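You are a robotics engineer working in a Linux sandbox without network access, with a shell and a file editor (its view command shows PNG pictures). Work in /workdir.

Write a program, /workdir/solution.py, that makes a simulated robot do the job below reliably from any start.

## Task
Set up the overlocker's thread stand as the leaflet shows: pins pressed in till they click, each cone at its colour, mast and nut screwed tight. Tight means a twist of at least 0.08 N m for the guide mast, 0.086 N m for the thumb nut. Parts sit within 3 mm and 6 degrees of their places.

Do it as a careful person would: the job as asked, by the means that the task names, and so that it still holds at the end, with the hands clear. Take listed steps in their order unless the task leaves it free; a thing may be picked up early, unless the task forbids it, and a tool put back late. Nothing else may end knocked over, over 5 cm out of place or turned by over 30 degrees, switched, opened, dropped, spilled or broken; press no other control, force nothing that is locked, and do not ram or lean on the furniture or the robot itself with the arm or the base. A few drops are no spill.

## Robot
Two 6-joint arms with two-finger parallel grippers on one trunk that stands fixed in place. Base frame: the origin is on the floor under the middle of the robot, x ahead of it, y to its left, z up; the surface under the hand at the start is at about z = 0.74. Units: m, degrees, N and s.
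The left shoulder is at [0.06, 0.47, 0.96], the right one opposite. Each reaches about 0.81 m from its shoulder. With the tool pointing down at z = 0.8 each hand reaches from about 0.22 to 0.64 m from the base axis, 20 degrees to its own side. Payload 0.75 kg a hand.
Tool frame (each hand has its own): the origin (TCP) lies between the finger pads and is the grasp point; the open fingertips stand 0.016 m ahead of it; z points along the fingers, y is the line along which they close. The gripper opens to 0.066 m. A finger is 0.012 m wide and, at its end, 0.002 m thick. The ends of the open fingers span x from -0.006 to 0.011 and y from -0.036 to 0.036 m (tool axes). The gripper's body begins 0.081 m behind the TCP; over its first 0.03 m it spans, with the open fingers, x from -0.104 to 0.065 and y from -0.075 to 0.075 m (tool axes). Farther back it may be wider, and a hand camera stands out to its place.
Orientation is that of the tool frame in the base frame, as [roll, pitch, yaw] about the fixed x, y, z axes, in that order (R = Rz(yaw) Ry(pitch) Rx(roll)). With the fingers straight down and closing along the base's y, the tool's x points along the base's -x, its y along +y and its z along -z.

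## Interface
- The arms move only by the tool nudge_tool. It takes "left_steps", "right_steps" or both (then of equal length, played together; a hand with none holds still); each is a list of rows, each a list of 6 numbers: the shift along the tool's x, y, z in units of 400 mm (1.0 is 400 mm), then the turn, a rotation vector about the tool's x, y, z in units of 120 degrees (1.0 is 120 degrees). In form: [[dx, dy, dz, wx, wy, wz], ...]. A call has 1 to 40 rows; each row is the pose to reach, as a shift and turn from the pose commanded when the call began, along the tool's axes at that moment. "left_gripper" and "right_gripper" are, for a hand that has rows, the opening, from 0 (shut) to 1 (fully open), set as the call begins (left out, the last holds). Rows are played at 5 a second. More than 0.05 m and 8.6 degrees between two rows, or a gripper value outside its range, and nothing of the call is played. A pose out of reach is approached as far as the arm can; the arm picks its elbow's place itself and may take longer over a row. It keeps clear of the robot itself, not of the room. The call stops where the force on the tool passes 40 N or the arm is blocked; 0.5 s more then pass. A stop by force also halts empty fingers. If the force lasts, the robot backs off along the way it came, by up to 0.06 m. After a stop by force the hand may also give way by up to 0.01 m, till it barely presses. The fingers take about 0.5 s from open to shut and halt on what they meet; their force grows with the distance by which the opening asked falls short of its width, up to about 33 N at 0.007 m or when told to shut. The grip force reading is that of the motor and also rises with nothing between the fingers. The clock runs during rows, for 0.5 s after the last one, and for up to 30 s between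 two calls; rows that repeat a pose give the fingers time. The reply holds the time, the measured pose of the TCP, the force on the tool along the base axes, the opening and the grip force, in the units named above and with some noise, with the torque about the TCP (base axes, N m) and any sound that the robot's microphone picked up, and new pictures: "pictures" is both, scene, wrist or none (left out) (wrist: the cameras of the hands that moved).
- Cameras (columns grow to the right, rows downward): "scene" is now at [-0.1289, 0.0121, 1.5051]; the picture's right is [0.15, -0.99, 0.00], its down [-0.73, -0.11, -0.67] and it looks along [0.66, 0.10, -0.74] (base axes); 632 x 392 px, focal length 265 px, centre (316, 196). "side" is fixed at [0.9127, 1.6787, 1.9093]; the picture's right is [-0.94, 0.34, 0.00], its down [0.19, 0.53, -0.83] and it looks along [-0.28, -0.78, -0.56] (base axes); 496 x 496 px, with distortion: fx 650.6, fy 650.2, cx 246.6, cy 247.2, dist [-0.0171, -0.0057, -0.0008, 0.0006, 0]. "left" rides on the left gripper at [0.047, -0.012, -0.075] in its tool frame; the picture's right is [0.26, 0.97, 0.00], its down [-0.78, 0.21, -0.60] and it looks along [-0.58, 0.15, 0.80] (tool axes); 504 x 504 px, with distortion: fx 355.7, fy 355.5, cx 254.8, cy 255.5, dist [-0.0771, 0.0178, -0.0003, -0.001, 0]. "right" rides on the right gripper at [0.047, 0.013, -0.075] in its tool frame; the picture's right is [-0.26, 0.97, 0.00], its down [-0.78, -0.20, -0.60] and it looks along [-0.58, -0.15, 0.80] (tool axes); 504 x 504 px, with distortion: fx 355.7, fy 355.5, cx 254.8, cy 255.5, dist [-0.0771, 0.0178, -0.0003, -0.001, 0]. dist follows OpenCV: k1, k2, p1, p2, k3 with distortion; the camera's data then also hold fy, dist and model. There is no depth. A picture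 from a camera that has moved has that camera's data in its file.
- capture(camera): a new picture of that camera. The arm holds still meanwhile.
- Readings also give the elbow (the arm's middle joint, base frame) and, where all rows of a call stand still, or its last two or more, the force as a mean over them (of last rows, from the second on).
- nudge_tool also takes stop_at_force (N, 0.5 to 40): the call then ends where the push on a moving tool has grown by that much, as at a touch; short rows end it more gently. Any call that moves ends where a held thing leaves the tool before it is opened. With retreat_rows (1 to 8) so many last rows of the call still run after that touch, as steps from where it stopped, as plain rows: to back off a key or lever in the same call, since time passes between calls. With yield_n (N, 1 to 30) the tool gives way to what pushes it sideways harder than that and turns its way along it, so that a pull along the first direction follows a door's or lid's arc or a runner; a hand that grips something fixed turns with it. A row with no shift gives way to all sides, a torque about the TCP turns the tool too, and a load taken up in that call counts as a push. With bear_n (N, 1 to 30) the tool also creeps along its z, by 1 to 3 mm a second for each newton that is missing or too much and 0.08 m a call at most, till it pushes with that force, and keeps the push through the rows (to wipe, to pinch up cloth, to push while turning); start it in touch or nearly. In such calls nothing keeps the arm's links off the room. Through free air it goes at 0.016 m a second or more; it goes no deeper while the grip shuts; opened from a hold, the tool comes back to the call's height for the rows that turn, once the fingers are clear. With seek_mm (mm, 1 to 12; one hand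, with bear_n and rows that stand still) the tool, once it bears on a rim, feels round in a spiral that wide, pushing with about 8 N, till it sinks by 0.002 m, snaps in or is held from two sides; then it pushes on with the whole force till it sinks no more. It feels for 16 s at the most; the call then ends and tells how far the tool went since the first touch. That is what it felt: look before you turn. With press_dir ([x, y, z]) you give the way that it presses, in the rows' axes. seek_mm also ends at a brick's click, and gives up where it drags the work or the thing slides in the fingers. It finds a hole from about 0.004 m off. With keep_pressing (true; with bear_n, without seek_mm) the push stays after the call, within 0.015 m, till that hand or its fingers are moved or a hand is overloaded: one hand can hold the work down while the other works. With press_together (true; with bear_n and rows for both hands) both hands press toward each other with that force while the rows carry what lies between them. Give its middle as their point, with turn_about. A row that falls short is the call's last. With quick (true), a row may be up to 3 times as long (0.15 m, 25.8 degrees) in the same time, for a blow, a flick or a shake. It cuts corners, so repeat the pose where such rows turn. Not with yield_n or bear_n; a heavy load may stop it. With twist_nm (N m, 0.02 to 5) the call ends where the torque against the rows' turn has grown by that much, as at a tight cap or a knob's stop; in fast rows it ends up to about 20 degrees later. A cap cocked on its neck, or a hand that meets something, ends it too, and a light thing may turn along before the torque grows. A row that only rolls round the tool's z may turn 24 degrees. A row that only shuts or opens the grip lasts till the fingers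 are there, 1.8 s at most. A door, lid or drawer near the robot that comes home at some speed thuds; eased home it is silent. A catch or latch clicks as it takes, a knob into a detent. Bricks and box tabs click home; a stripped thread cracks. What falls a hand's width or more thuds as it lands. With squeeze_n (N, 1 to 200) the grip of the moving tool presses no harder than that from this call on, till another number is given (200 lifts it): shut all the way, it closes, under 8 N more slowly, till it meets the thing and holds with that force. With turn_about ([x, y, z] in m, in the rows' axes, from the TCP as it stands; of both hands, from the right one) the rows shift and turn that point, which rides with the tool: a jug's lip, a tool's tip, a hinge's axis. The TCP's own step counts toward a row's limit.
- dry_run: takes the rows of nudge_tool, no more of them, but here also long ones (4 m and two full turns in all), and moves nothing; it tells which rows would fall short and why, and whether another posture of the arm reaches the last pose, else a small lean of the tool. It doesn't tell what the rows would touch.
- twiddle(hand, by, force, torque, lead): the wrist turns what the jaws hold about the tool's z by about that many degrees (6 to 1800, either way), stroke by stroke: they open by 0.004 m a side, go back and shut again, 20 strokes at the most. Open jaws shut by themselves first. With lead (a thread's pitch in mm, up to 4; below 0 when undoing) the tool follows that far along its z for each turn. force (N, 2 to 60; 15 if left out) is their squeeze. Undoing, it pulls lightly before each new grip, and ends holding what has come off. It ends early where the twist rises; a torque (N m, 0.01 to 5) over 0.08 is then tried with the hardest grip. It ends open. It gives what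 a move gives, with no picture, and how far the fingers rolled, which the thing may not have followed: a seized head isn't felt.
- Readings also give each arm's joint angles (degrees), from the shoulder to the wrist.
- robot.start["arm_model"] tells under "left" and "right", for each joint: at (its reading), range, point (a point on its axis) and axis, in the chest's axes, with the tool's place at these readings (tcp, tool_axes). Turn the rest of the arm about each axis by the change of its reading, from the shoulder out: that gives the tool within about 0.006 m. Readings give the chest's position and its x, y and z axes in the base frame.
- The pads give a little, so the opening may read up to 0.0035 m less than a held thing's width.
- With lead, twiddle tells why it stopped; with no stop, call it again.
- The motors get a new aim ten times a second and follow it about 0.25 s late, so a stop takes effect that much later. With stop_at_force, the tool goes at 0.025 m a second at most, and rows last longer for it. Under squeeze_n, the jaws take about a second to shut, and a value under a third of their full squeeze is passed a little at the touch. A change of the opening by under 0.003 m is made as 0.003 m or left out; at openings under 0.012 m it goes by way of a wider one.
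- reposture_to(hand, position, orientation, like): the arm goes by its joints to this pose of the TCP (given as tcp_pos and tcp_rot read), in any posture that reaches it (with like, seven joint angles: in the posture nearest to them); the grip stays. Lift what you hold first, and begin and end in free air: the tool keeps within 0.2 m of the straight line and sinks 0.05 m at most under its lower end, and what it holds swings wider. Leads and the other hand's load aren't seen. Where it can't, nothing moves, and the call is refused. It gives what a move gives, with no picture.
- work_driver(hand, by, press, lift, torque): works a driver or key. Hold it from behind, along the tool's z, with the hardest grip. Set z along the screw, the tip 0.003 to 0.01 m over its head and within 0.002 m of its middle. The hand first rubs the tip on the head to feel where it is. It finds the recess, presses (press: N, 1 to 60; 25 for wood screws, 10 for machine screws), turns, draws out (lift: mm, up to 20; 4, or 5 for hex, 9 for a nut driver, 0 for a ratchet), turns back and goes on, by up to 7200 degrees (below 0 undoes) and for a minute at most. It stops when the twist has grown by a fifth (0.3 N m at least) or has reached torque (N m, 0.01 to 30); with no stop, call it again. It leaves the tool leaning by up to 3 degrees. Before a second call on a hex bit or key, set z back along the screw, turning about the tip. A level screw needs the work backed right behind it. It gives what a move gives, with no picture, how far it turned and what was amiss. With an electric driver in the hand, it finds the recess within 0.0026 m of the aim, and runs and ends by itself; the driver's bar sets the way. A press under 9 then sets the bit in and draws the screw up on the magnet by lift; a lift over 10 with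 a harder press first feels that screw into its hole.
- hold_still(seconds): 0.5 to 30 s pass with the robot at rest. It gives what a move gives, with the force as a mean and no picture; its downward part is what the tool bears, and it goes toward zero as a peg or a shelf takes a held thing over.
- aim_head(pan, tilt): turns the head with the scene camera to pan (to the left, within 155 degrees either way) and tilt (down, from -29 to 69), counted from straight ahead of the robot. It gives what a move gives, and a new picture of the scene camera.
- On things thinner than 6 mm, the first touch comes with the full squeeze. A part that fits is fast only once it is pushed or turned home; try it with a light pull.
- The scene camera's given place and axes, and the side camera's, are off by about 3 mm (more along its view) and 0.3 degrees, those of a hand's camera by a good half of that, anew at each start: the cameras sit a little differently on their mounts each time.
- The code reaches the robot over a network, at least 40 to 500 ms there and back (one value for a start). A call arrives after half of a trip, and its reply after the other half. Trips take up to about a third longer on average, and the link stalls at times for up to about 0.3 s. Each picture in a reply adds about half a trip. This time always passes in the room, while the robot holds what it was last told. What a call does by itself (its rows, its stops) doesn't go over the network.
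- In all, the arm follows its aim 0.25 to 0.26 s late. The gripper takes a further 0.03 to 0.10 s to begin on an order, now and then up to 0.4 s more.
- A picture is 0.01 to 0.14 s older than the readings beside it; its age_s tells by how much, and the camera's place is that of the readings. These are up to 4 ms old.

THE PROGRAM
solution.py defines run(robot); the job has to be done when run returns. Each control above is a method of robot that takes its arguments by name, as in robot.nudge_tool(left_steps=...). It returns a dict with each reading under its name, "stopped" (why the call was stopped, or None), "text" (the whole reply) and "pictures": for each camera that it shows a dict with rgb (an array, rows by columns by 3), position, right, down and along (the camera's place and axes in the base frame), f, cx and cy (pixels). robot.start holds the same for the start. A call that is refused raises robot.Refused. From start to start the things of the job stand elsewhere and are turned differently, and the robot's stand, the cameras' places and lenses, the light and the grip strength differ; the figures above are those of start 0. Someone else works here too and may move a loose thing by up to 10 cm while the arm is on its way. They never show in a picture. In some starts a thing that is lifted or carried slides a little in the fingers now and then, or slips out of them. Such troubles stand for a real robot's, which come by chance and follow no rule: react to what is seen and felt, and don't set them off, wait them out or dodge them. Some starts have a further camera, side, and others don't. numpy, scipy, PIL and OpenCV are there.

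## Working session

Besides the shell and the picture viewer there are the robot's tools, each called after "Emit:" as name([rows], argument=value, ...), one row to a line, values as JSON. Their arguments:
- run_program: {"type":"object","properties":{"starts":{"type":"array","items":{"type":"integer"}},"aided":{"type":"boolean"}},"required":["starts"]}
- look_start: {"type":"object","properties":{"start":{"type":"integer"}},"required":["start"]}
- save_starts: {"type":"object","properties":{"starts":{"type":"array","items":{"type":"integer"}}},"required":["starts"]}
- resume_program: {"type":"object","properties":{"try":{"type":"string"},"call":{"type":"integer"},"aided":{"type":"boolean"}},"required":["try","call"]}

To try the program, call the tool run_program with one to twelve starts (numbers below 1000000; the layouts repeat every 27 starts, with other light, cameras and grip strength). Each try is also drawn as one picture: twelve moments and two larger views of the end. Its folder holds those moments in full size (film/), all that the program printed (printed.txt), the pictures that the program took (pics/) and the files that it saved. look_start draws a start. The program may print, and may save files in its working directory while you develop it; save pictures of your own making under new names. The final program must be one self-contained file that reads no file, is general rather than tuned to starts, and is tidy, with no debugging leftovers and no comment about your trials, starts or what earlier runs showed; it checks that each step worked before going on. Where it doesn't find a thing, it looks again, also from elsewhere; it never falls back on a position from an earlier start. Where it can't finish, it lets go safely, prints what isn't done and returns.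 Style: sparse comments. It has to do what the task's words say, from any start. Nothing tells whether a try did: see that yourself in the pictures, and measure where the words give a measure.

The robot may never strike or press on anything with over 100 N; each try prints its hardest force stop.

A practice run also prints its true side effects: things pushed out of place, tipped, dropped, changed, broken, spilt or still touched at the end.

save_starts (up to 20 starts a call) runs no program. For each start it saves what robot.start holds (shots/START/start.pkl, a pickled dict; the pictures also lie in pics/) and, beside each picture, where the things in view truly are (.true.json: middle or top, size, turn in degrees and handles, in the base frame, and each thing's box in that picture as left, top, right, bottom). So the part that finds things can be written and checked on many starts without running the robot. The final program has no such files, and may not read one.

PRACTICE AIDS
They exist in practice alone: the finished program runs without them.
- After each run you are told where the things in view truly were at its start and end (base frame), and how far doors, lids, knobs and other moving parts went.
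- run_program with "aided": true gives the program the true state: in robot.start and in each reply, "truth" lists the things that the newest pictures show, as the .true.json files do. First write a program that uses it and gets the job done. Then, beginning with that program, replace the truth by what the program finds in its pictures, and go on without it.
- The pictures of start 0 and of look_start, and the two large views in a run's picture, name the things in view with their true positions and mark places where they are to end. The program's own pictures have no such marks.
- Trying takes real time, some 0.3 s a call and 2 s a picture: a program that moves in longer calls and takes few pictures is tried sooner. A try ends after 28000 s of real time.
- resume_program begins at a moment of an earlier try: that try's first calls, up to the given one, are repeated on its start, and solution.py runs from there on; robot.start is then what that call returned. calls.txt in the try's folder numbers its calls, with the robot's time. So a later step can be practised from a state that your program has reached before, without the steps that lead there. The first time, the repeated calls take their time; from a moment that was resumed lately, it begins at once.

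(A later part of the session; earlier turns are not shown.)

View /workdir/v/a.png

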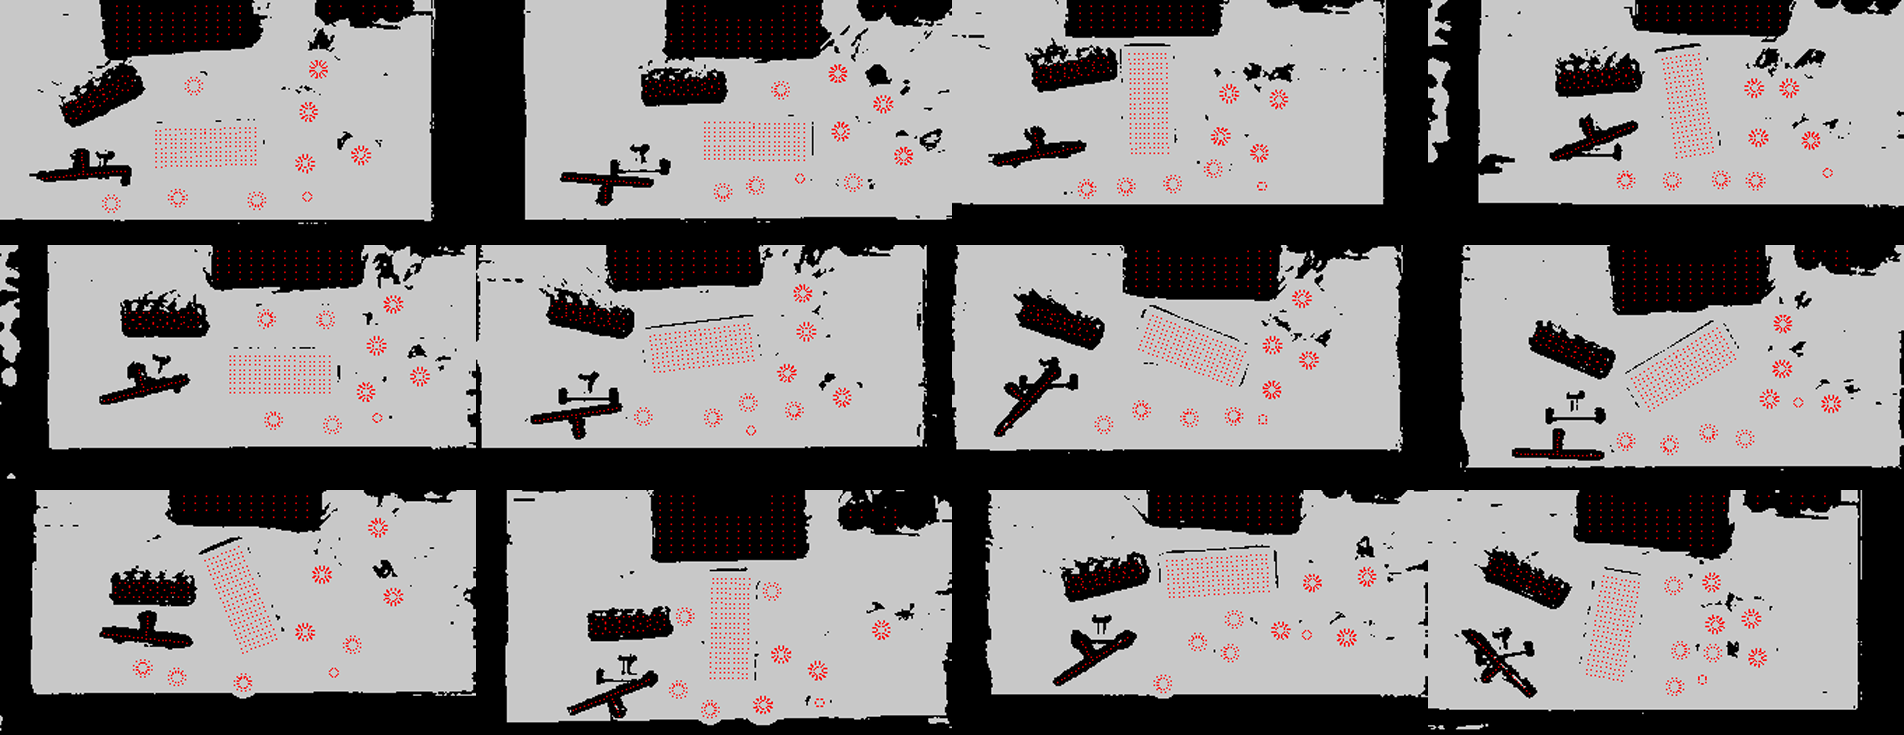

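```bash
cd /workdir && ls && wc -l src/*.py tools/*.py
```

```text
build.sh
o.sh
pics
runs
shots
solution.py
src
start0
tools
v
   111 src/a_geom.py
   199 src/b_arm.py
   209 src/c_view.py
   117 src/d_parts.py
    47 src/dev.py
   161 src/e_find.py
   167 src/f_plan.py
    73 src/g_hands.py
   217 src/h_room.py
    24 tools/calib1.py
    51 tools/calib2.py
    23 tools/cam.py
     9 tools/e10.py
    10 tools/e11.py
    18 tools/e12.py
    21 tools/e13.py
    27 tools/e14.py
    26 tools/e15.py
    20 tools/e16.py
    20 tools/e17.py
    17 tools/e2.py
    28 tools/e3.py
    44 tools/e4.py
    24 tools/e5.py
    41 tools/e6.py
    28 tools/e7.py
    15 tools/e8.py
    15 tools/e9.py
    74 tools/ecommon.py
    27 tools/exp_base.py
    48 tools/fit0.py
    14 tools/inhand.py
    33 tools/kin.py
    26 tools/lay.py
    14 tools/mont.py
    35 tools/off.py
    27 tools/sag.py
     6 tools/showv.py
    27 tools/stiff.py
    17 tools/tab.py
  2110 total
```

```bash
cd /workdir && cat src/a_geom.py src/b_arm.py
```

```text
"""Sets up an overlocker's thread stand in the leaflet's order, with two arms and their hand cameras."""
from collections import namedtuple

import cv2
import numpy as np
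from scipy.spatial import ConvexHull
from scipy.spatial.transform import Rotation

TABLE = 0.74
UP = np.array([0.0, 0.0, 1.0])
RAD = np.pi / 180


class Trouble(Exception):
    """A step did not work."""


# ---------------------------------------------------------------- geometry

def rx(a):
    c, s = np.cos(a), np.sin(a)
    return np.array([[1, 0, 0], [0, c, -s], [0, s, c]])


def ry(a):
    c, s = np.cos(a), np.sin(a)
    return np.array([[c, 0, s], [0, 1, 0], [-s, 0, c]])


def rz(a):
    c, s = np.cos(a), np.sin(a)
    return np.array([[c, -s, 0], [s, c, 0], [0, 0, 1]])


def turn(w):
    return cv2.Rodrigues(np.asarray(w, float))[0]


def turn_of(R):
    return Rotation.from_matrix(R).as_rotvec()


def cross(a, b):
    a, b = np.asarray(a), np.asarray(b)
    return a[..., [1, 2, 0]] * b[..., [2, 0, 1]] - a[..., [2, 0, 1]] * b[..., [1, 2, 0]]


def norm(v):
    return np.linalg.norm(v, axis=-1)


def unit(v):
    v = np.asarray(v, float)
    return v / (norm(v)[..., None] + 1e-12)


def wrap(a):
    return (a + np.pi) % (2 * np.pi) - np.pi


class Pose:
    def __init__(self, p=(0, 0, 0), R=None):
        self.p = np.array(p, float)
        self.R = np.eye(3) if R is None else R

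    def __matmul__(self, other):
        return Pose(self.p + self.R @ other.p, self.R @ other.R)

    def __call__(self, points):
        return np.asarray(points, float) @ self.R.T + self.p

    def inv(self):
        return Pose(-self.R.T @ self.p, self.R.T)

    def moved(self, shift, w=None):
        return Pose(self.p + shift, self.R if w is None else turn(w) @ self.R)

    def to(self, other):
        """Shift and turn, in the outer axes, that lead to the other pose."""
        return np.r_[other.p - self.p, turn_of(other.R @ self.R.T)]

    def toward(self, other, share):
        d = self.to(other) * share
        return self.moved(d[:3], d[3:])

    @property
    def axis(self):
        return self.R[:, 2]

    @property
    def yaw(self):
        return np.arctan2(self.R[1, 0], self.R[0, 0])

    @property
    def lean(self):
        return np.arccos(np.clip(self.R[2, 2], -1, 1))


def placed(pose, balls):
    return np.c_[pose(balls[:, :3]), balls[:, 3]]


def flat(x, y, yaw=0.0, z=TABLE):
    return Pose((x, y, z), rz(yaw))


def tool_axes(heading, tilt, roll=0.0):
    """Fingers down, raised by tilt toward the heading; at roll 0 the camera is on the lower side."""
    return rz(heading) @ ry(-tilt) @ np.diag([-1.0, 1.0, -1.0]) @ rz(roll)


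# ---------------------------------------------------------------- arms

UPPER_ARM = np.array([0.05955, 0.0, 0.3])
FOREARM = 0.3
WRIST = 0.2
FLANGE = np.array([[0.0, 0, 1], [0, 1, 0], [-1, 0, 0]])
JOINT_LOW = np.array([-120, -70, 24, -150, -95, -170]) * RAD
JOINT_HIGH = np.array([120, 68, 160, 150, 118, 170]) * RAD
OPEN = 0.066
PAD = np.array([0.004, 0.0, 0.0135])
# Corners of a finger, with y counted from its tip; then the hand's body as boxes.
FINGER = np.array([(x, y, z) for z, xs, ys in ((0.016, (-0.001, 0.009), (0, 0.002)), (-0.03, (-0.022, 0.02), (0.005, 0.02)),
                                               (-0.042, (-0.029, 0.028), (0.006, 0.026)), (-0.075, (-0.029, 0.028), (0.006, 0.03)))
                   for x in xs for y in ys])
BODY = np.array([[(-0.024, -0.075, -0.1), (0.024, 0.075, -0.072)], [(0.02, -0.028, -0.1), (0.066, 0.028, -0.066)],
                 [(-0.116, -0.028, -0.14), (-0.02, 0.028, -0.092)], [(-0.04, -0.032, -0.23), (0.03, 0.032, -0.09)]])
STIFFNESS = np.array([170, 120, 330, 80, 110, 12])
# Each joint's sag and dead band: a fixed part, and a part per metre of the hand's lever.
SAG = np.array([[0, -0.25, 0.29, 0, 0, 0], [0, 3.34, 0.29, 5.6, 3.4, 0]]) * RAD
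FRICTION = np.array([[0.1, 0.28, 0.42, 0.13, 0.23, 0.19], [0, 1.72, 0, 0, 0, 0]]) * RAD
# Calibration of an arm: joint offsets, then shift and turn of the camera, then of the arm's foot.
CAL_SPREAD = np.r_[np.array([0.5, 0.5, 0.6, 1.8, 1.8, 1.8]) * RAD,
                   [0.002] * 3, [0.2 * RAD] * 3, [0.002] * 3, [0.3 * RAD] * 3]


class Arm:
    """Kinematics of one arm. Joint angles are always as read; poses are true ones unless called read."""

    def __init__(self, name, start):
        self.name = name
        self.side = 1 if name == "left" else -1
        self.shoulder = np.array(start["arm_model"][name]["point"][1]) + start["chest position"]
        self.shoulder = self.shoulder.round(3)
        self.cal = np.zeros(18)
        self.read(start)
        self.aim = self.chain(self.q)[0]
        self.mount = self.aim.inv() @ camera_pose(start["pictures"][name])
        self.bias, self.way, self.unsure = np.zeros((2, 6)), np.zeros(6), True
        self.held = self.hold = None
        self.wood = np.array([0.26, -0.36])

    def chain(self, q):
        """Nominal tool pose, and the joints' places and axes."""
        s = self.side
        R1 = rz(-s * q[0])
        R2 = R1 @ ry(q[1])
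        R3 = R2 @ ry(q[2] - np.pi / 2)
        R4 = R3 @ rx(-s * q[3])
        R5 = R4 @ ry(q[4])
        R6 = R5 @ rx(-s * q[5])
        elbow = self.shoulder + R2 @ UPPER_ARM
        wrist = elbow + R3[:, 0] * FOREARM
        places = np.array([self.shoulder, self.shoulder, elbow, wrist, wrist, wrist])
        axes = np.array([-s * UP, R1[:, 1], R1[:, 1], -s * R3[:, 0], R4[:, 1], -s * R5[:, 0]])
        return Pose(wrist + R6[:, 0] * WRIST, R6 @ FLANGE), places, axes

    def jacobian(self, q, point):
        _, places, axes = self.chain(q)
        return np.hstack([cross(axes, point - places), axes]).T

    def foot(self):
        return Pose(self.shoulder + self.cal[12:15], turn(self.cal[15:])) @ Pose(-self.shoulder)

    def pose(self, q=None):
        return self.foot() @ self.chain((self.q if q is None else q) + self.cal[:6])[0]

    def lens(self):
        return self.mount.moved(self.cal[6:9], self.cal[9:12])

    def camera(self, q=None):
        return self.pose(q) @ self.lens()

    def camera_jacobian(self, q):
        tool = self.pose(q)
        p = tool(self.lens().p)
        J = np.zeros((6, 18))
        J[:, :6] = self.jacobian(q + self.cal[:6], p)
        J[:3, 6:9] = J[3:, 9:12] = tool.R
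        J[:3, 12:15] = J[3:, 15:] = np.eye(3)
        J[:3, 15:] = cross(np.eye(3), p - self.shoulder).T
        return J

    def solve(self, pose, near=None):
        """Joint angles that put the tool at the pose, or None."""
        pose = self.foot().inv() @ pose
        d = pose.p - pose.axis * WRIST - self.shoulder
        heading, out, far, upper = np.arctan2(d[1], d[0]), np.hypot(d[0], d[1]), norm(d), norm(UPPER_ARM)
        c = (upper ** 2 + far ** 2 - FOREARM ** 2) / (2 * upper * far)
        if c >= 1:
            return None
        q1 = np.pi / 2 - np.arctan2(d[2], out) - np.arccos(c) - np.arctan2(UPPER_ARM[0], UPPER_ARM[2])
        elbow = ry(q1) @ UPPER_ARM
        dip = np.arctan2(elbow[2] - d[2], out - elbow[0])
        M = (rz(heading) @ ry(dip)).T @ pose.R @ FLANGE.T
        q3, q4, q5 = np.arctan2(M[1, 0], -M[2, 0]), np.arccos(np.clip(M[0, 0], -1, 1)), np.arctan2(M[0, 1], M[0, 2])
        s = self.side
        q = np.array([-s * heading, q1, dip + np.pi / 2 - q1, -s * q3, q4, -s * q5]) - self.cal[:6]
        if near is not None:
            q[[3, 5]] = near[[3, 5]] + wrap(q[[3, 5]] - near[[3, 5]])
        return q if (q > JOINT_LOW).all() and (q < JOINT_HIGH).all() else None

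    def read(self, reply):
        """Takes in a reply; the rounded joint angles are sharpened with the tool's pose."""
        n = self.name
        q = np.delete(reply[n + "_joint angles"], 2) * RAD
        told = Pose(reply[n + "_tcp_pos"], Rotation.from_euler("xyz", reply[n + "_tcp_rot"], degrees=True).as_matrix())
        weight = np.r_[[3.5] * 3, [0.8] * 3]
        J = self.jacobian(q, told.p) * weight[:, None]
        self.q = q + np.linalg.solve(J.T @ J + np.eye(6), J.T @ (self.chain(q)[0].to(told) * weight))
        self.opening = reply[n + "_opening"]
        self.force = np.array(reply[n + "_contact_force"])

    def heading(self, point):
        return np.arctan2(point[1] - self.shoulder[1], point[0] - self.shoulder[0])

    def aimed(self, point, heading, tilt, distance, roll=0.0, above=0.0):
        """Tool pose from which the camera sees the point at that distance, just clear of the fingertips."""
        R = tool_axes(heading, tilt, roll)
        sight = unit(np.array([0.0, 0.0, 0.016]) - self.mount.p + [0.03 + above, self.mount.p[1] * 0.6, 0])
        return Pose(point - R @ (self.mount.p + sight * distance), R)

    def line(self, goal, step=0.02, q=None):
        """Joint angles along a straight line to the goal, or None."""
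        q = self.q if q is None else q
        start = self.pose(q)
        d = start.to(goal)
        n = int(max(norm(d[:3]) / step, norm(d[3:]) / (5 * RAD))) + 1
        path = []
        for k in range(1, n + 1):
            nxt = self.solve(start.toward(goal, k / n), q)
            if nxt is None or np.abs(nxt - q).max() > 25 * RAD:
                return None
            path.append(q := nxt)
        return path

    def sweep(self, goal, q=None, step=0.035):
        """Joint angles along a straight line in joint space, easing in and out."""
        q = self.q if q is None else q
        places = np.array([self.chain(q + (goal - q) * k / 4)[0].p for k in range(5)])
        n = int(max(norm(np.diff(places, axis=0)).sum() / step, np.abs(goal - q).max() / (6.5 * RAD))) + 1
        if n > 2:
            share = np.cumsum(np.r_[0.5, np.ones(n - 1), 0.5]) / n
        else:
            share = np.arange(1, n + 1) / n
        return [q + (goal - q) * s for s in share]

    def lag(self, q, way):
        """How far the joints rest from their command, having last moved the given way."""
        load = -self.jacobian(q, self.chain(q)[0]([0, 0, -0.1]))[2]
        sag = SAG[0] + SAG[1] * load + self.bias[0]
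        return sag - way * (FRICTION[0] + FRICTION[1] * np.abs(load) + self.bias[1])

    def give(self, q, force):
        """How far the joints must be led for the tool to push with this force."""
        return force @ self.jacobian(q, self.chain(q)[0].p)[:3] / STIFFNESS

    def lead(self, path):
        """Commands for a path, and which joints it moves."""
        steps = np.diff(np.vstack([self.q, path]), axis=0)
        moved = np.abs(steps).sum(0) > 0.04 * RAD
        commands = []
        for q, step in zip(path, steps):
            self.way = np.where(moved & (np.abs(step) > 1e-5), np.sign(step), self.way)
            commands.append(q - self.lag(q, self.way))
        return commands, moved

    def learn(self, goal, moved):
        """Corrects the lag by where the joints came to rest."""
        miss = np.clip(self.q - goal, -1.5 * RAD, 1.5 * RAD) * moved
        self.bias[0] += miss * (1 if self.unsure else 0.4)
        self.bias[1] = np.clip(self.bias[1] - (0 if self.unsure else 0.1) * miss * self.way, -0.1 * RAD, 0.4 * RAD)
        self.unsure = False

    def lose_aim(self):
        """After a stop the robot takes the measured pose for the commanded one."""
        self.aim, self.unsure = self.chain(self.q)[0], True
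        self.bias[0] = 0

    def rows(self, commands):
        """Rows for nudge_tool, with steps put in where two commands lie too far apart."""
        poses, last = [], self.aim
        for q in commands:
            pose = self.chain(q)[0]
            d = last.to(pose)
            n = int(max(norm(d[:3]) / 0.049, norm(d[3:]) / (8.4 * RAD))) + 1
            poses += [last.toward(pose, k / n) for k in range(1, n + 1)]
            last = pose
        return poses

    def steps(self, poses):
        rows = [self.aim.inv() @ pose for pose in poses]
        return [np.r_[r.p / 0.4, turn_of(r.R) / (120 * RAD)].tolist() for r in rows]


def camera_pose(picture):
    u, _, v = np.linalg.svd(np.array([picture["right"], picture["down"], picture["along"]]).T)
    return Pose(picture["position"], u @ v)
```

```bash
cd /workdir && cat src/c_view.py src/d_parts.py
```

```text
# ---------------------------------------------------------------- pictures

class View:
    """A picture, with the pose of its camera worked out from the arm's current calibration."""

    def __init__(self, picture, arm=None):
        self.rgb = picture["rgb"]
        self.K = np.array([[picture["f"], 0, picture["cx"]], [0, picture.get("fy", picture["f"]), picture["cy"]], [0, 0, 1]])
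        self.dist = np.array(picture.get("dist", np.zeros(5)), float)
        self.arm = arm
        self.pose = camera_pose(picture)
        self.maps = {}
        if arm:
            self.q, self.opening = arm.q.copy(), arm.opening
            self.update()

    def update(self):
        self.pose = self.arm.camera(self.q)

    def project(self, points):
        c = (np.asarray(points, float) - self.pose.p) @ self.pose.R
        xy = np.clip(c[..., :2] / np.maximum(c[..., 2:], 1e-3), -1.5, 1.5)
        x, y = xy[..., 0], xy[..., 1]
        r2 = x * x + y * y
        k1, k2, p1, p2, k3 = self.dist
        g = 1 + r2 * (k1 + r2 * (k2 + r2 * k3))
        u = x * g + 2 * p1 * x * y + p2 * (r2 + 2 * x * x)
        v = y * g + p1 * (r2 + 2 * y * y) + 2 * p2 * x * y
        return np.stack([self.K[0, 0] * u + self.K[0, 2], self.K[1, 1] * v + self.K[1, 2]], -1)

    def rays(self, pixels):
        pixels = np.asarray(pixels, float)
        xy = cv2.undistortPoints(pixels.reshape(-1, 1, 2), self.K, self.dist).reshape(pixels.shape)
        return unit(np.concatenate([xy, np.ones_like(xy[..., :1])], -1) @ self.pose.R.T)

    def on_level(self, pixels, z):
        d = self.rays(pixels)
        return self.pose.p + d * ((z - self.pose.p[2]) / np.minimum(d[..., 2], -1e-3))[..., None]

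    def map(self, kind):
        if kind not in self.maps:
            self.maps[kind] = np.ascontiguousarray(MAPS[kind](self), np.float32)
        return self.maps[kind]

    def sample(self, kind, pixels):
        grid = pixels.reshape(-1, 2).astype(np.float32)
        n = len(grid)
        grid = np.resize(grid, (n // 1024 + 1, 1024, 2))
        image = self.map(kind)
        out = cv2.remap(image, grid, None, cv2.INTER_LINEAR, borderValue=0)
        return out.reshape(grid.shape[0] * 1024, -1)[:n].reshape(pixels.shape[:-1] + image.shape[2:])


def free_map(view):
    """1 where the picture is not covered by the hand's own fingers."""
    free = np.ones(view.rgb.shape[:2], np.uint8)
    tool = view.arm.pose(view.q)
    for side in (1, -1):
        outline = view.project(tool((FINGER[:12] + [0, view.opening / 2, 0]) * [1, side, 1]))
        border, foot = len(free) * (0.5 + 0.6 * side), view.project(tool([0.02, side * (view.opening / 2 + 0.005), -0.06]))
        outline = np.vstack([outline, foot, [border, outline[8:, 1].min()], [border, 2 * len(free)]])
        cv2.fillConvexPoly(free, cv2.convexHull(outline.round().astype(np.int32)), 0)
    return cv2.erode(free, np.ones((7, 7), np.uint8), borderValue=0)


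def table_tones(view):
    pixels = view.project(GRID[35:120:3, 45:-45:3] + UP * TABLE)
    return view.sample("log", pixels)[view.sample("free", pixels) > 0.9]


def tint_of(tones):
    return tones[..., [0, 2]] - tones[..., 1:2]


def tone_map(view):
    """Redness, blueness and brightness of each pixel against the table's wood."""
    tones = table_tones(view)
    wood = tones[norm(tint_of(tones) - view.arm.wood) < 0.07, 1]
    level = np.median(wood) if len(wood) > 20 else 4.9
    return np.dstack([tint_of(view.map("log")) - view.arm.wood, view.map("log")[..., 1] - level])


def colour_map(name):
    low, high = np.array(TONES[name], np.float32).T
    return lambda view: np.clip(np.minimum(view.map("tone") - low, high - view.map("tone")).min(2) * 15 + 0.5, 0, 1)


def grain_map(view):
    """The direction of edges as a doubled angle, longer the clearer the edge."""
    dx, dy = (cv2.Sobel(view.map("log"), cv2.CV_32F, *d, scale=0.125) for d in ((1, 0), (0, 1)))
    xx, xy, yy = (dx * dx).sum(2), (dx * dy).sum(2), (dy * dy).sum(2)
    return np.dstack([xx - yy, 2 * xy]) * (view.map("free") / (xx + yy + 0.005))[..., None]


TONES = {
    "yellow": ((-0.3, 0.28), (-5, -0.6), (-1.2, 1)), "green": ((-3, -0.6), (-1, 0.05), (-1.8, 1)),
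    "red": ((0.62, 3), (-0.1, 1), (-3, 0.3)), "blue": ((-2, -0.3), (0.58, 2), (-2, 0.5)),
    "nut": ((0.16, 0.6), (-1, 0.03), (-0.7, 0.6)), "holder": ((-0.32, 0.02), (0.08, 0.45), (-3, -0.3)),
    "plastic": ((-0.38, -0.12), (0.17, 0.48), (0.05, 2)), "wood": ((-0.07, 0.08), (-0.14, 0.1), (-0.8, 0.8)),
}
MAPS = {
    "free": free_map,
    "rgb": lambda v: cv2.GaussianBlur(v.rgb.astype(np.float32), (0, 0), 0.6),
    "log": lambda v: np.log(v.map("rgb") + 4),
    "white": lambda v: cv2.GaussianBlur(255 * (v.rgb.min(2) / 200) ** 1.6, (0, 0), 0.6),
    "tone": tone_map,
    "grain": lambda v: cv2.GaussianBlur(grain_map(v), (0, 0), 0.8),
    "busy": lambda v: norm(v.map("grain")) > 0.5,
    **{name: colour_map(name) for name in TONES},
}
CELL = 0.004
GRID = np.stack(np.meshgrid(np.arange(0.14, 0.84, CELL), np.arange(-0.68, 0.68, CELL), 0, indexing="ij"), -1)[:, :, 0]


def segment(a, b, n):
    """Points and tangents of an edge. Seen from the camera, the thing lies to the tangent's left."""
    a, b = np.array(a, float), np.array(b, float)
    return np.hstack([a + ((np.arange(n) + 0.5) / n)[:, None] * (b - a), np.tile(unit(b - a), (n, 1))])


def circle(centre, radius, n, way=1):
    a = (np.arange(n) + 0.5) * 2 * np.pi / n
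    out = np.c_[np.cos(a), np.sin(a), np.zeros(n)]
    return np.hstack([centre + radius * out, way * cross(UP, out)])


def find_edges(view, kind, pose, edges, reach):
    """Looks across each edge of a model for the step in the map: pixels, inward normals, strengths."""
    points = pose(edges[:, :3])
    u = view.project(points)
    t = unit(view.project(points + edges[:, 3:] @ pose.R.T * 1e-4) - u)
    n = np.c_[t[:, 1], -t[:, 0]]
    s = np.arange(-reach - 1, reach + 1.1, 0.5)
    line = u[:, None] + s[:, None] * n[:, None]
    level = sum(view.sample(kind, line + k * t[:, None]) for k in (-1, 0, 1)) / 3
    free = view.sample("free", line) > 0.99
    step, s = level[:, 4:] - level[:, :-4], s[2:-2]
    step = (norm(step) if step.ndim == 3 else step) * (free[:, 4:] & free[:, :-4])
    peak = (step[:, 1:-1] >= step[:, :-2]) & (step[:, 1:-1] > step[:, 2:]) & (step[:, :-2] * step[:, 2:] != 0)
    k = np.argmax(peak * step[:, 1:-1] * np.exp(-0.8 * (s[1:-1] / reach) ** 2), 1) + 1
    i = np.arange(len(k))
    a, b, c = step[i, k - 1], step[i, k], step[i, k + 1]
    offset = s[k] + 0.5 * np.clip(0.5 * (a - c) / np.minimum(a - 2 * b + c, -1e-6), -1, 1)
    ground = level[i, k + 2]
    ground = (norm(ground) if ground.ndim == 2 else np.abs(ground)) + 15
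    return u + n * offset[:, None], n, np.maximum(b, 0) * peak[i, k - 1] / ground, free[:, len(s) // 2 + 2]


def search(model, views, pose, changes):
    """The pose, changed by the one of the given shifts and turns under which the model's edges show best."""
    score, count = 0, 1
    for view in views:
        edges = model(pose.inv()(view.pose.p))[1]
        edges = edges[::len(edges) // 100 + 1]
        points = pose(edges[:, :3])
        t = unit(view.project(points + edges[:, 3:] @ pose.R.T * 1e-4) - view.project(points))
        across = np.c_[t[:, 1] ** 2 - t[:, 0] ** 2, -2 * t[:, 0] * t[:, 1]]
        pixels = view.project(points + changes[:, None, :3] + cross(changes[:, None, 3:], points - pose.p))
        score = score + (view.sample("grain", pixels) * across).sum((1, 2))
        count += view.sample("free", pixels).sum(1).max()
    best = changes[np.argmax(score)]
    return pose.moved(best[:3], best[3:]), np.max(score) / count


def lattice(*spans):
    """All combinations of changes; a span is (direction of six numbers, reach, step)."""
    steps = [np.arange(-int(reach / step), int(reach / step) + 1) * step for _, reach, step in spans]
    return np.stack(np.meshgrid(*steps), -1).reshape(-1, len(spans)) @ np.array([s[0] for s in spans], float)


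class Fit:
    """Fits a thing's pose to the edges in some views. Spread is the prior's, in shift and turn."""

    def __init__(self, model, views, pose, spread, reaches=(8, 4, 2.5), faint=0.06):
        prior, spread = pose, np.maximum(spread, 1e-6)
        for reach in reaches:
            found = []
            for view in views:
                kind, edges = model(pose.inv()(view.pose.p))
                pixels, normals, strength, shown = find_edges(view, kind, pose, edges, reach)
                found.append((view, edges[shown, :3], pixels[shown], normals[shown], strength[shown]))
            trust = np.concatenate([np.clip(f[4] / faint - 1, 0, 1) for f in found])
            for scale in (reach / 2, reach / 3, reach / 4, reach / 5):
                miss, J = self.misses(found, pose)
                scale = max(scale, 0.6)
                w = trust / (1 + (miss / scale) ** 2) ** 2
                self.info = J.T @ (J * w[:, None])
                pull = (2 * scale / spread) ** 2
                d = np.linalg.solve(self.info + np.diag(pull), pull * pose.to(prior) - J.T @ (w * miss))
                pose = pose.moved(d[:3], d[3:])
        miss = self.misses(found, pose)[0]
        good = (np.abs(miss) < 1) & (trust > 0.3)
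        self.pose, self.count, self.share = pose, int(good.sum()), good.sum() / max(len(good), 1)
        self.rms = np.sqrt((miss[good] ** 2).sum() / max(self.count, 1))
        self.doubt = np.sqrt(np.diag(np.linalg.inv(self.info + np.diag(1 / spread ** 2))))

    @staticmethod
    def misses(found, pose):
        misses, rows = [], []
        for view, local, pixels, normals, _ in found:
            points = pose(local)
            u = view.project(points[None] + np.vstack([np.zeros(3), np.eye(3) * 1e-5])[:, None])
            along = (u * normals).sum(-1)
            slope = (along[1:] - along[0]).T / 1e-5
            misses.append(along[0] - (pixels * normals).sum(-1))
            rows.append(np.hstack([slope, cross(points - pose.p, slope)]))
        return np.concatenate(misses), np.vstack(rows)


# ---------------------------------------------------------------- the parts, each with its origin under its middle

COLOURS = ("yellow", "green", "red", "blue")
BASE_TOP = 0.018
HOLES = np.array([[x, -0.016, BASE_TOP] for x in (-0.108, -0.036, 0.036, 0.108)])
STUD = np.array([0.0, 0.042, BASE_TOP])


def base_edges(inner):
    z = BASE_TOP
    edges = [segment((0.15, -0.06, z), (0.15, 0.06, z), 24), segment((0.15, 0.06, z), (-0.15, 0.06, z), 56),
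             segment((-0.15, 0.06, z), (-0.15, -0.06, z), 24)]
    for a, b in np.r_[-0.15, np.c_[HOLES[:, 0] - 0.016, HOLES[:, 0] + 0.016].ravel(), 0.15].reshape(-1, 2):
        edges.append(segment((a + 0.002, -0.06, z), (b - 0.002, -0.06, z), 7))
    for hole in HOLES if inner else ():
        a, b = hole[0] - 0.016, hole[0] + 0.016
        edges += [circle(hole, 0.0043, 14, -1), segment((a, -0.059, z), (a, -0.049, z), 4),
                  segment((a + 0.001, -0.048, z), (b - 0.001, -0.048, z), 8), segment((b, -0.049, z), (b, -0.059, z), 4)]
    return np.vstack(edges)


BASE_RIM, BASE_EDGES = base_edges(False), base_edges(True)


def base_rim(eye):
    return "white", BASE_RIM


def base_model(eye):
    return "white", BASE_EDGES


BAR = -0.058
GUIDE_TOP = 0.012
GUIDE_CORNERS = [(0.007, -0.011), (0.007, BAR + 0.008), (0.125, BAR + 0.008), (0.125, BAR - 0.008)]
GUIDE_CORNERS += [(-x, y) for x, y in GUIDE_CORNERS[::-1]]
HUB = circle(UP * GUIDE_TOP, 0.012, 24)
GUIDE_EDGES = np.vstack([segment((*b, GUIDE_TOP), (*a, GUIDE_TOP), int(norm(np.subtract(a, b)) / 0.005) + 2)
                         for a, b in zip(GUIDE_CORNERS, GUIDE_CORNERS[1:])]
                        + [HUB[HUB[:, 1] > -0.009], circle(UP * GUIDE_TOP, 0.0033, 12, -1)])

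# The round parts: height and radius along the side, and the rims that show.
PROFILES = {
    "pin": [(0, 0.004), (0.0888, 0.004), (0.09, 0.0028)],
    "mast": [(0, 0.011), (0.036, 0.011), (0.036, 0.0062), (0.195, 0.0062), (0.195, 0.0105), (0.2, 0.0105), (0.2, 0.0028), (0.224, 0.0028)],
    "holder": [(0, 0.028), (0.003, 0.028), (0.003, 0.0205), (0.032, 0.018), (0.034, 0.015)],
    "cone": [(0, 0.029), (0.092, 0.021), (0.092, 0.015), (0.105, 0.015)],
    "nut": [(0, 0.015), (0.018, 0.015), (0.018, 0.0125), (0.02, 0.0125)],
}
RIMS = {
    "pin": [(0, 0.004), (0.0892, 0.0036)],
    "mast": [(0, 0.011), (0.036, 0.011), (0.195, 0.0105), (0.2, 0.0105), (0.2235, 0.0024)],
    "holder": [(0, 0.028), (0.003, 0.028), (0.034, 0.0044)],
    "cone": [(0, 0.029), (0.105, 0.015), (0.105, 0.012)],
    "nut": [(0, 0.015), (0.018, 0.015)],
}


def outline(kind, eye):
    """The edges of a round part that show from the eye."""
    profile = np.array(PROFILES[kind])
    edges = [circle(UP * z, r, int(10 + r * 800)) for z, r in RIMS[kind]]
    for (z0, r0), (z1, r1) in zip(profile, profile[1:]):
        if z1 - z0 > 0.01:
            c = (r0 + (r1 - r0) * (eye[2] - z0) / (z1 - z0)) / (np.hypot(eye[0], eye[1]) + 1e-6)
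            for side in (1, -1) if abs(c) < 1 else ():
                out = rz(np.arctan2(eye[1], eye[0]) + side * np.arccos(c))[:, 0]
                edges.append(segment(out * r0 + UP * z0, out * r1 + UP * z1, int(4 + (z1 - z0) / 0.006)))
    edges = np.vstack(edges)
    ray = edges[:, None, :3] + unit(eye - edges[:, :3])[:, None] * np.geomspace(0.0007, 0.15, 30)[:, None]
    inside = norm(ray[..., :2]) < np.interp(ray[..., 2], *profile.T, left=0, right=0) - 0.0002
    return edges[~inside.any(1)]


def balls_of(kind):
    """Balls (place, radius) that fill a part."""
    if kind == "base":
        return np.array([(x, y, 0.009, 0.01) for x in np.linspace(-0.142, 0.142, 21) for y in np.linspace(-0.052, 0.052, 9)]
                        + [(*STUD[:2], 0.028, 0.004)])
    if kind == "guide":
        return np.array([(x, BAR, 0.006, 0.009) for x in np.linspace(-0.118, 0.118, 21)]
                        + [(0, y, 0.006, 0.009) for y in np.linspace(-0.048, 0.004, 6)])
    z, r = np.array(PROFILES[kind]).T
    if r.max() < 0.012:
        heights = np.linspace(0.004, z[-1] - 0.002, int(z[-1] / 0.006))
        return np.c_[heights[:, None] * UP, np.interp(heights, z, r)]
    rings = [circle(UP * h, np.interp(h - 0.003, z, r) - 0.003, 12)[:, :3] for h in np.linspace(0.004, z[-1] - 0.003, int(z[-1] / 0.012) + 2)]
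    return np.c_[np.vstack(rings), np.full(12 * len(rings), 0.004)]


BALLS = {kind: balls_of(kind) for kind in ("base", "guide", *PROFILES)}


class Part:
    def __init__(self, kind, pose, colour=None):
        self.kind, self.pose, self.colour = kind, pose, colour
        self.seat = self.slot = None

    def __str__(self):
        return f"{self.colour} {self.kind}" if self.colour else self.kind

    def balls(self, pose=None):
        return placed(pose or self.pose, BALLS[self.kind])

    def model(self, eye):
        if self.kind in ("base", "guide"):
            return "white", BASE_EDGES if self.kind == "base" else GUIDE_EDGES
        return "rgb", outline(self.kind, eye)

    def above(self, height):
        """The model with only its edges above a height."""
        def model(eye):
            kind, edges = self.model(eye)
            return kind, edges[edges[:, 2] >= height]
        return model
```

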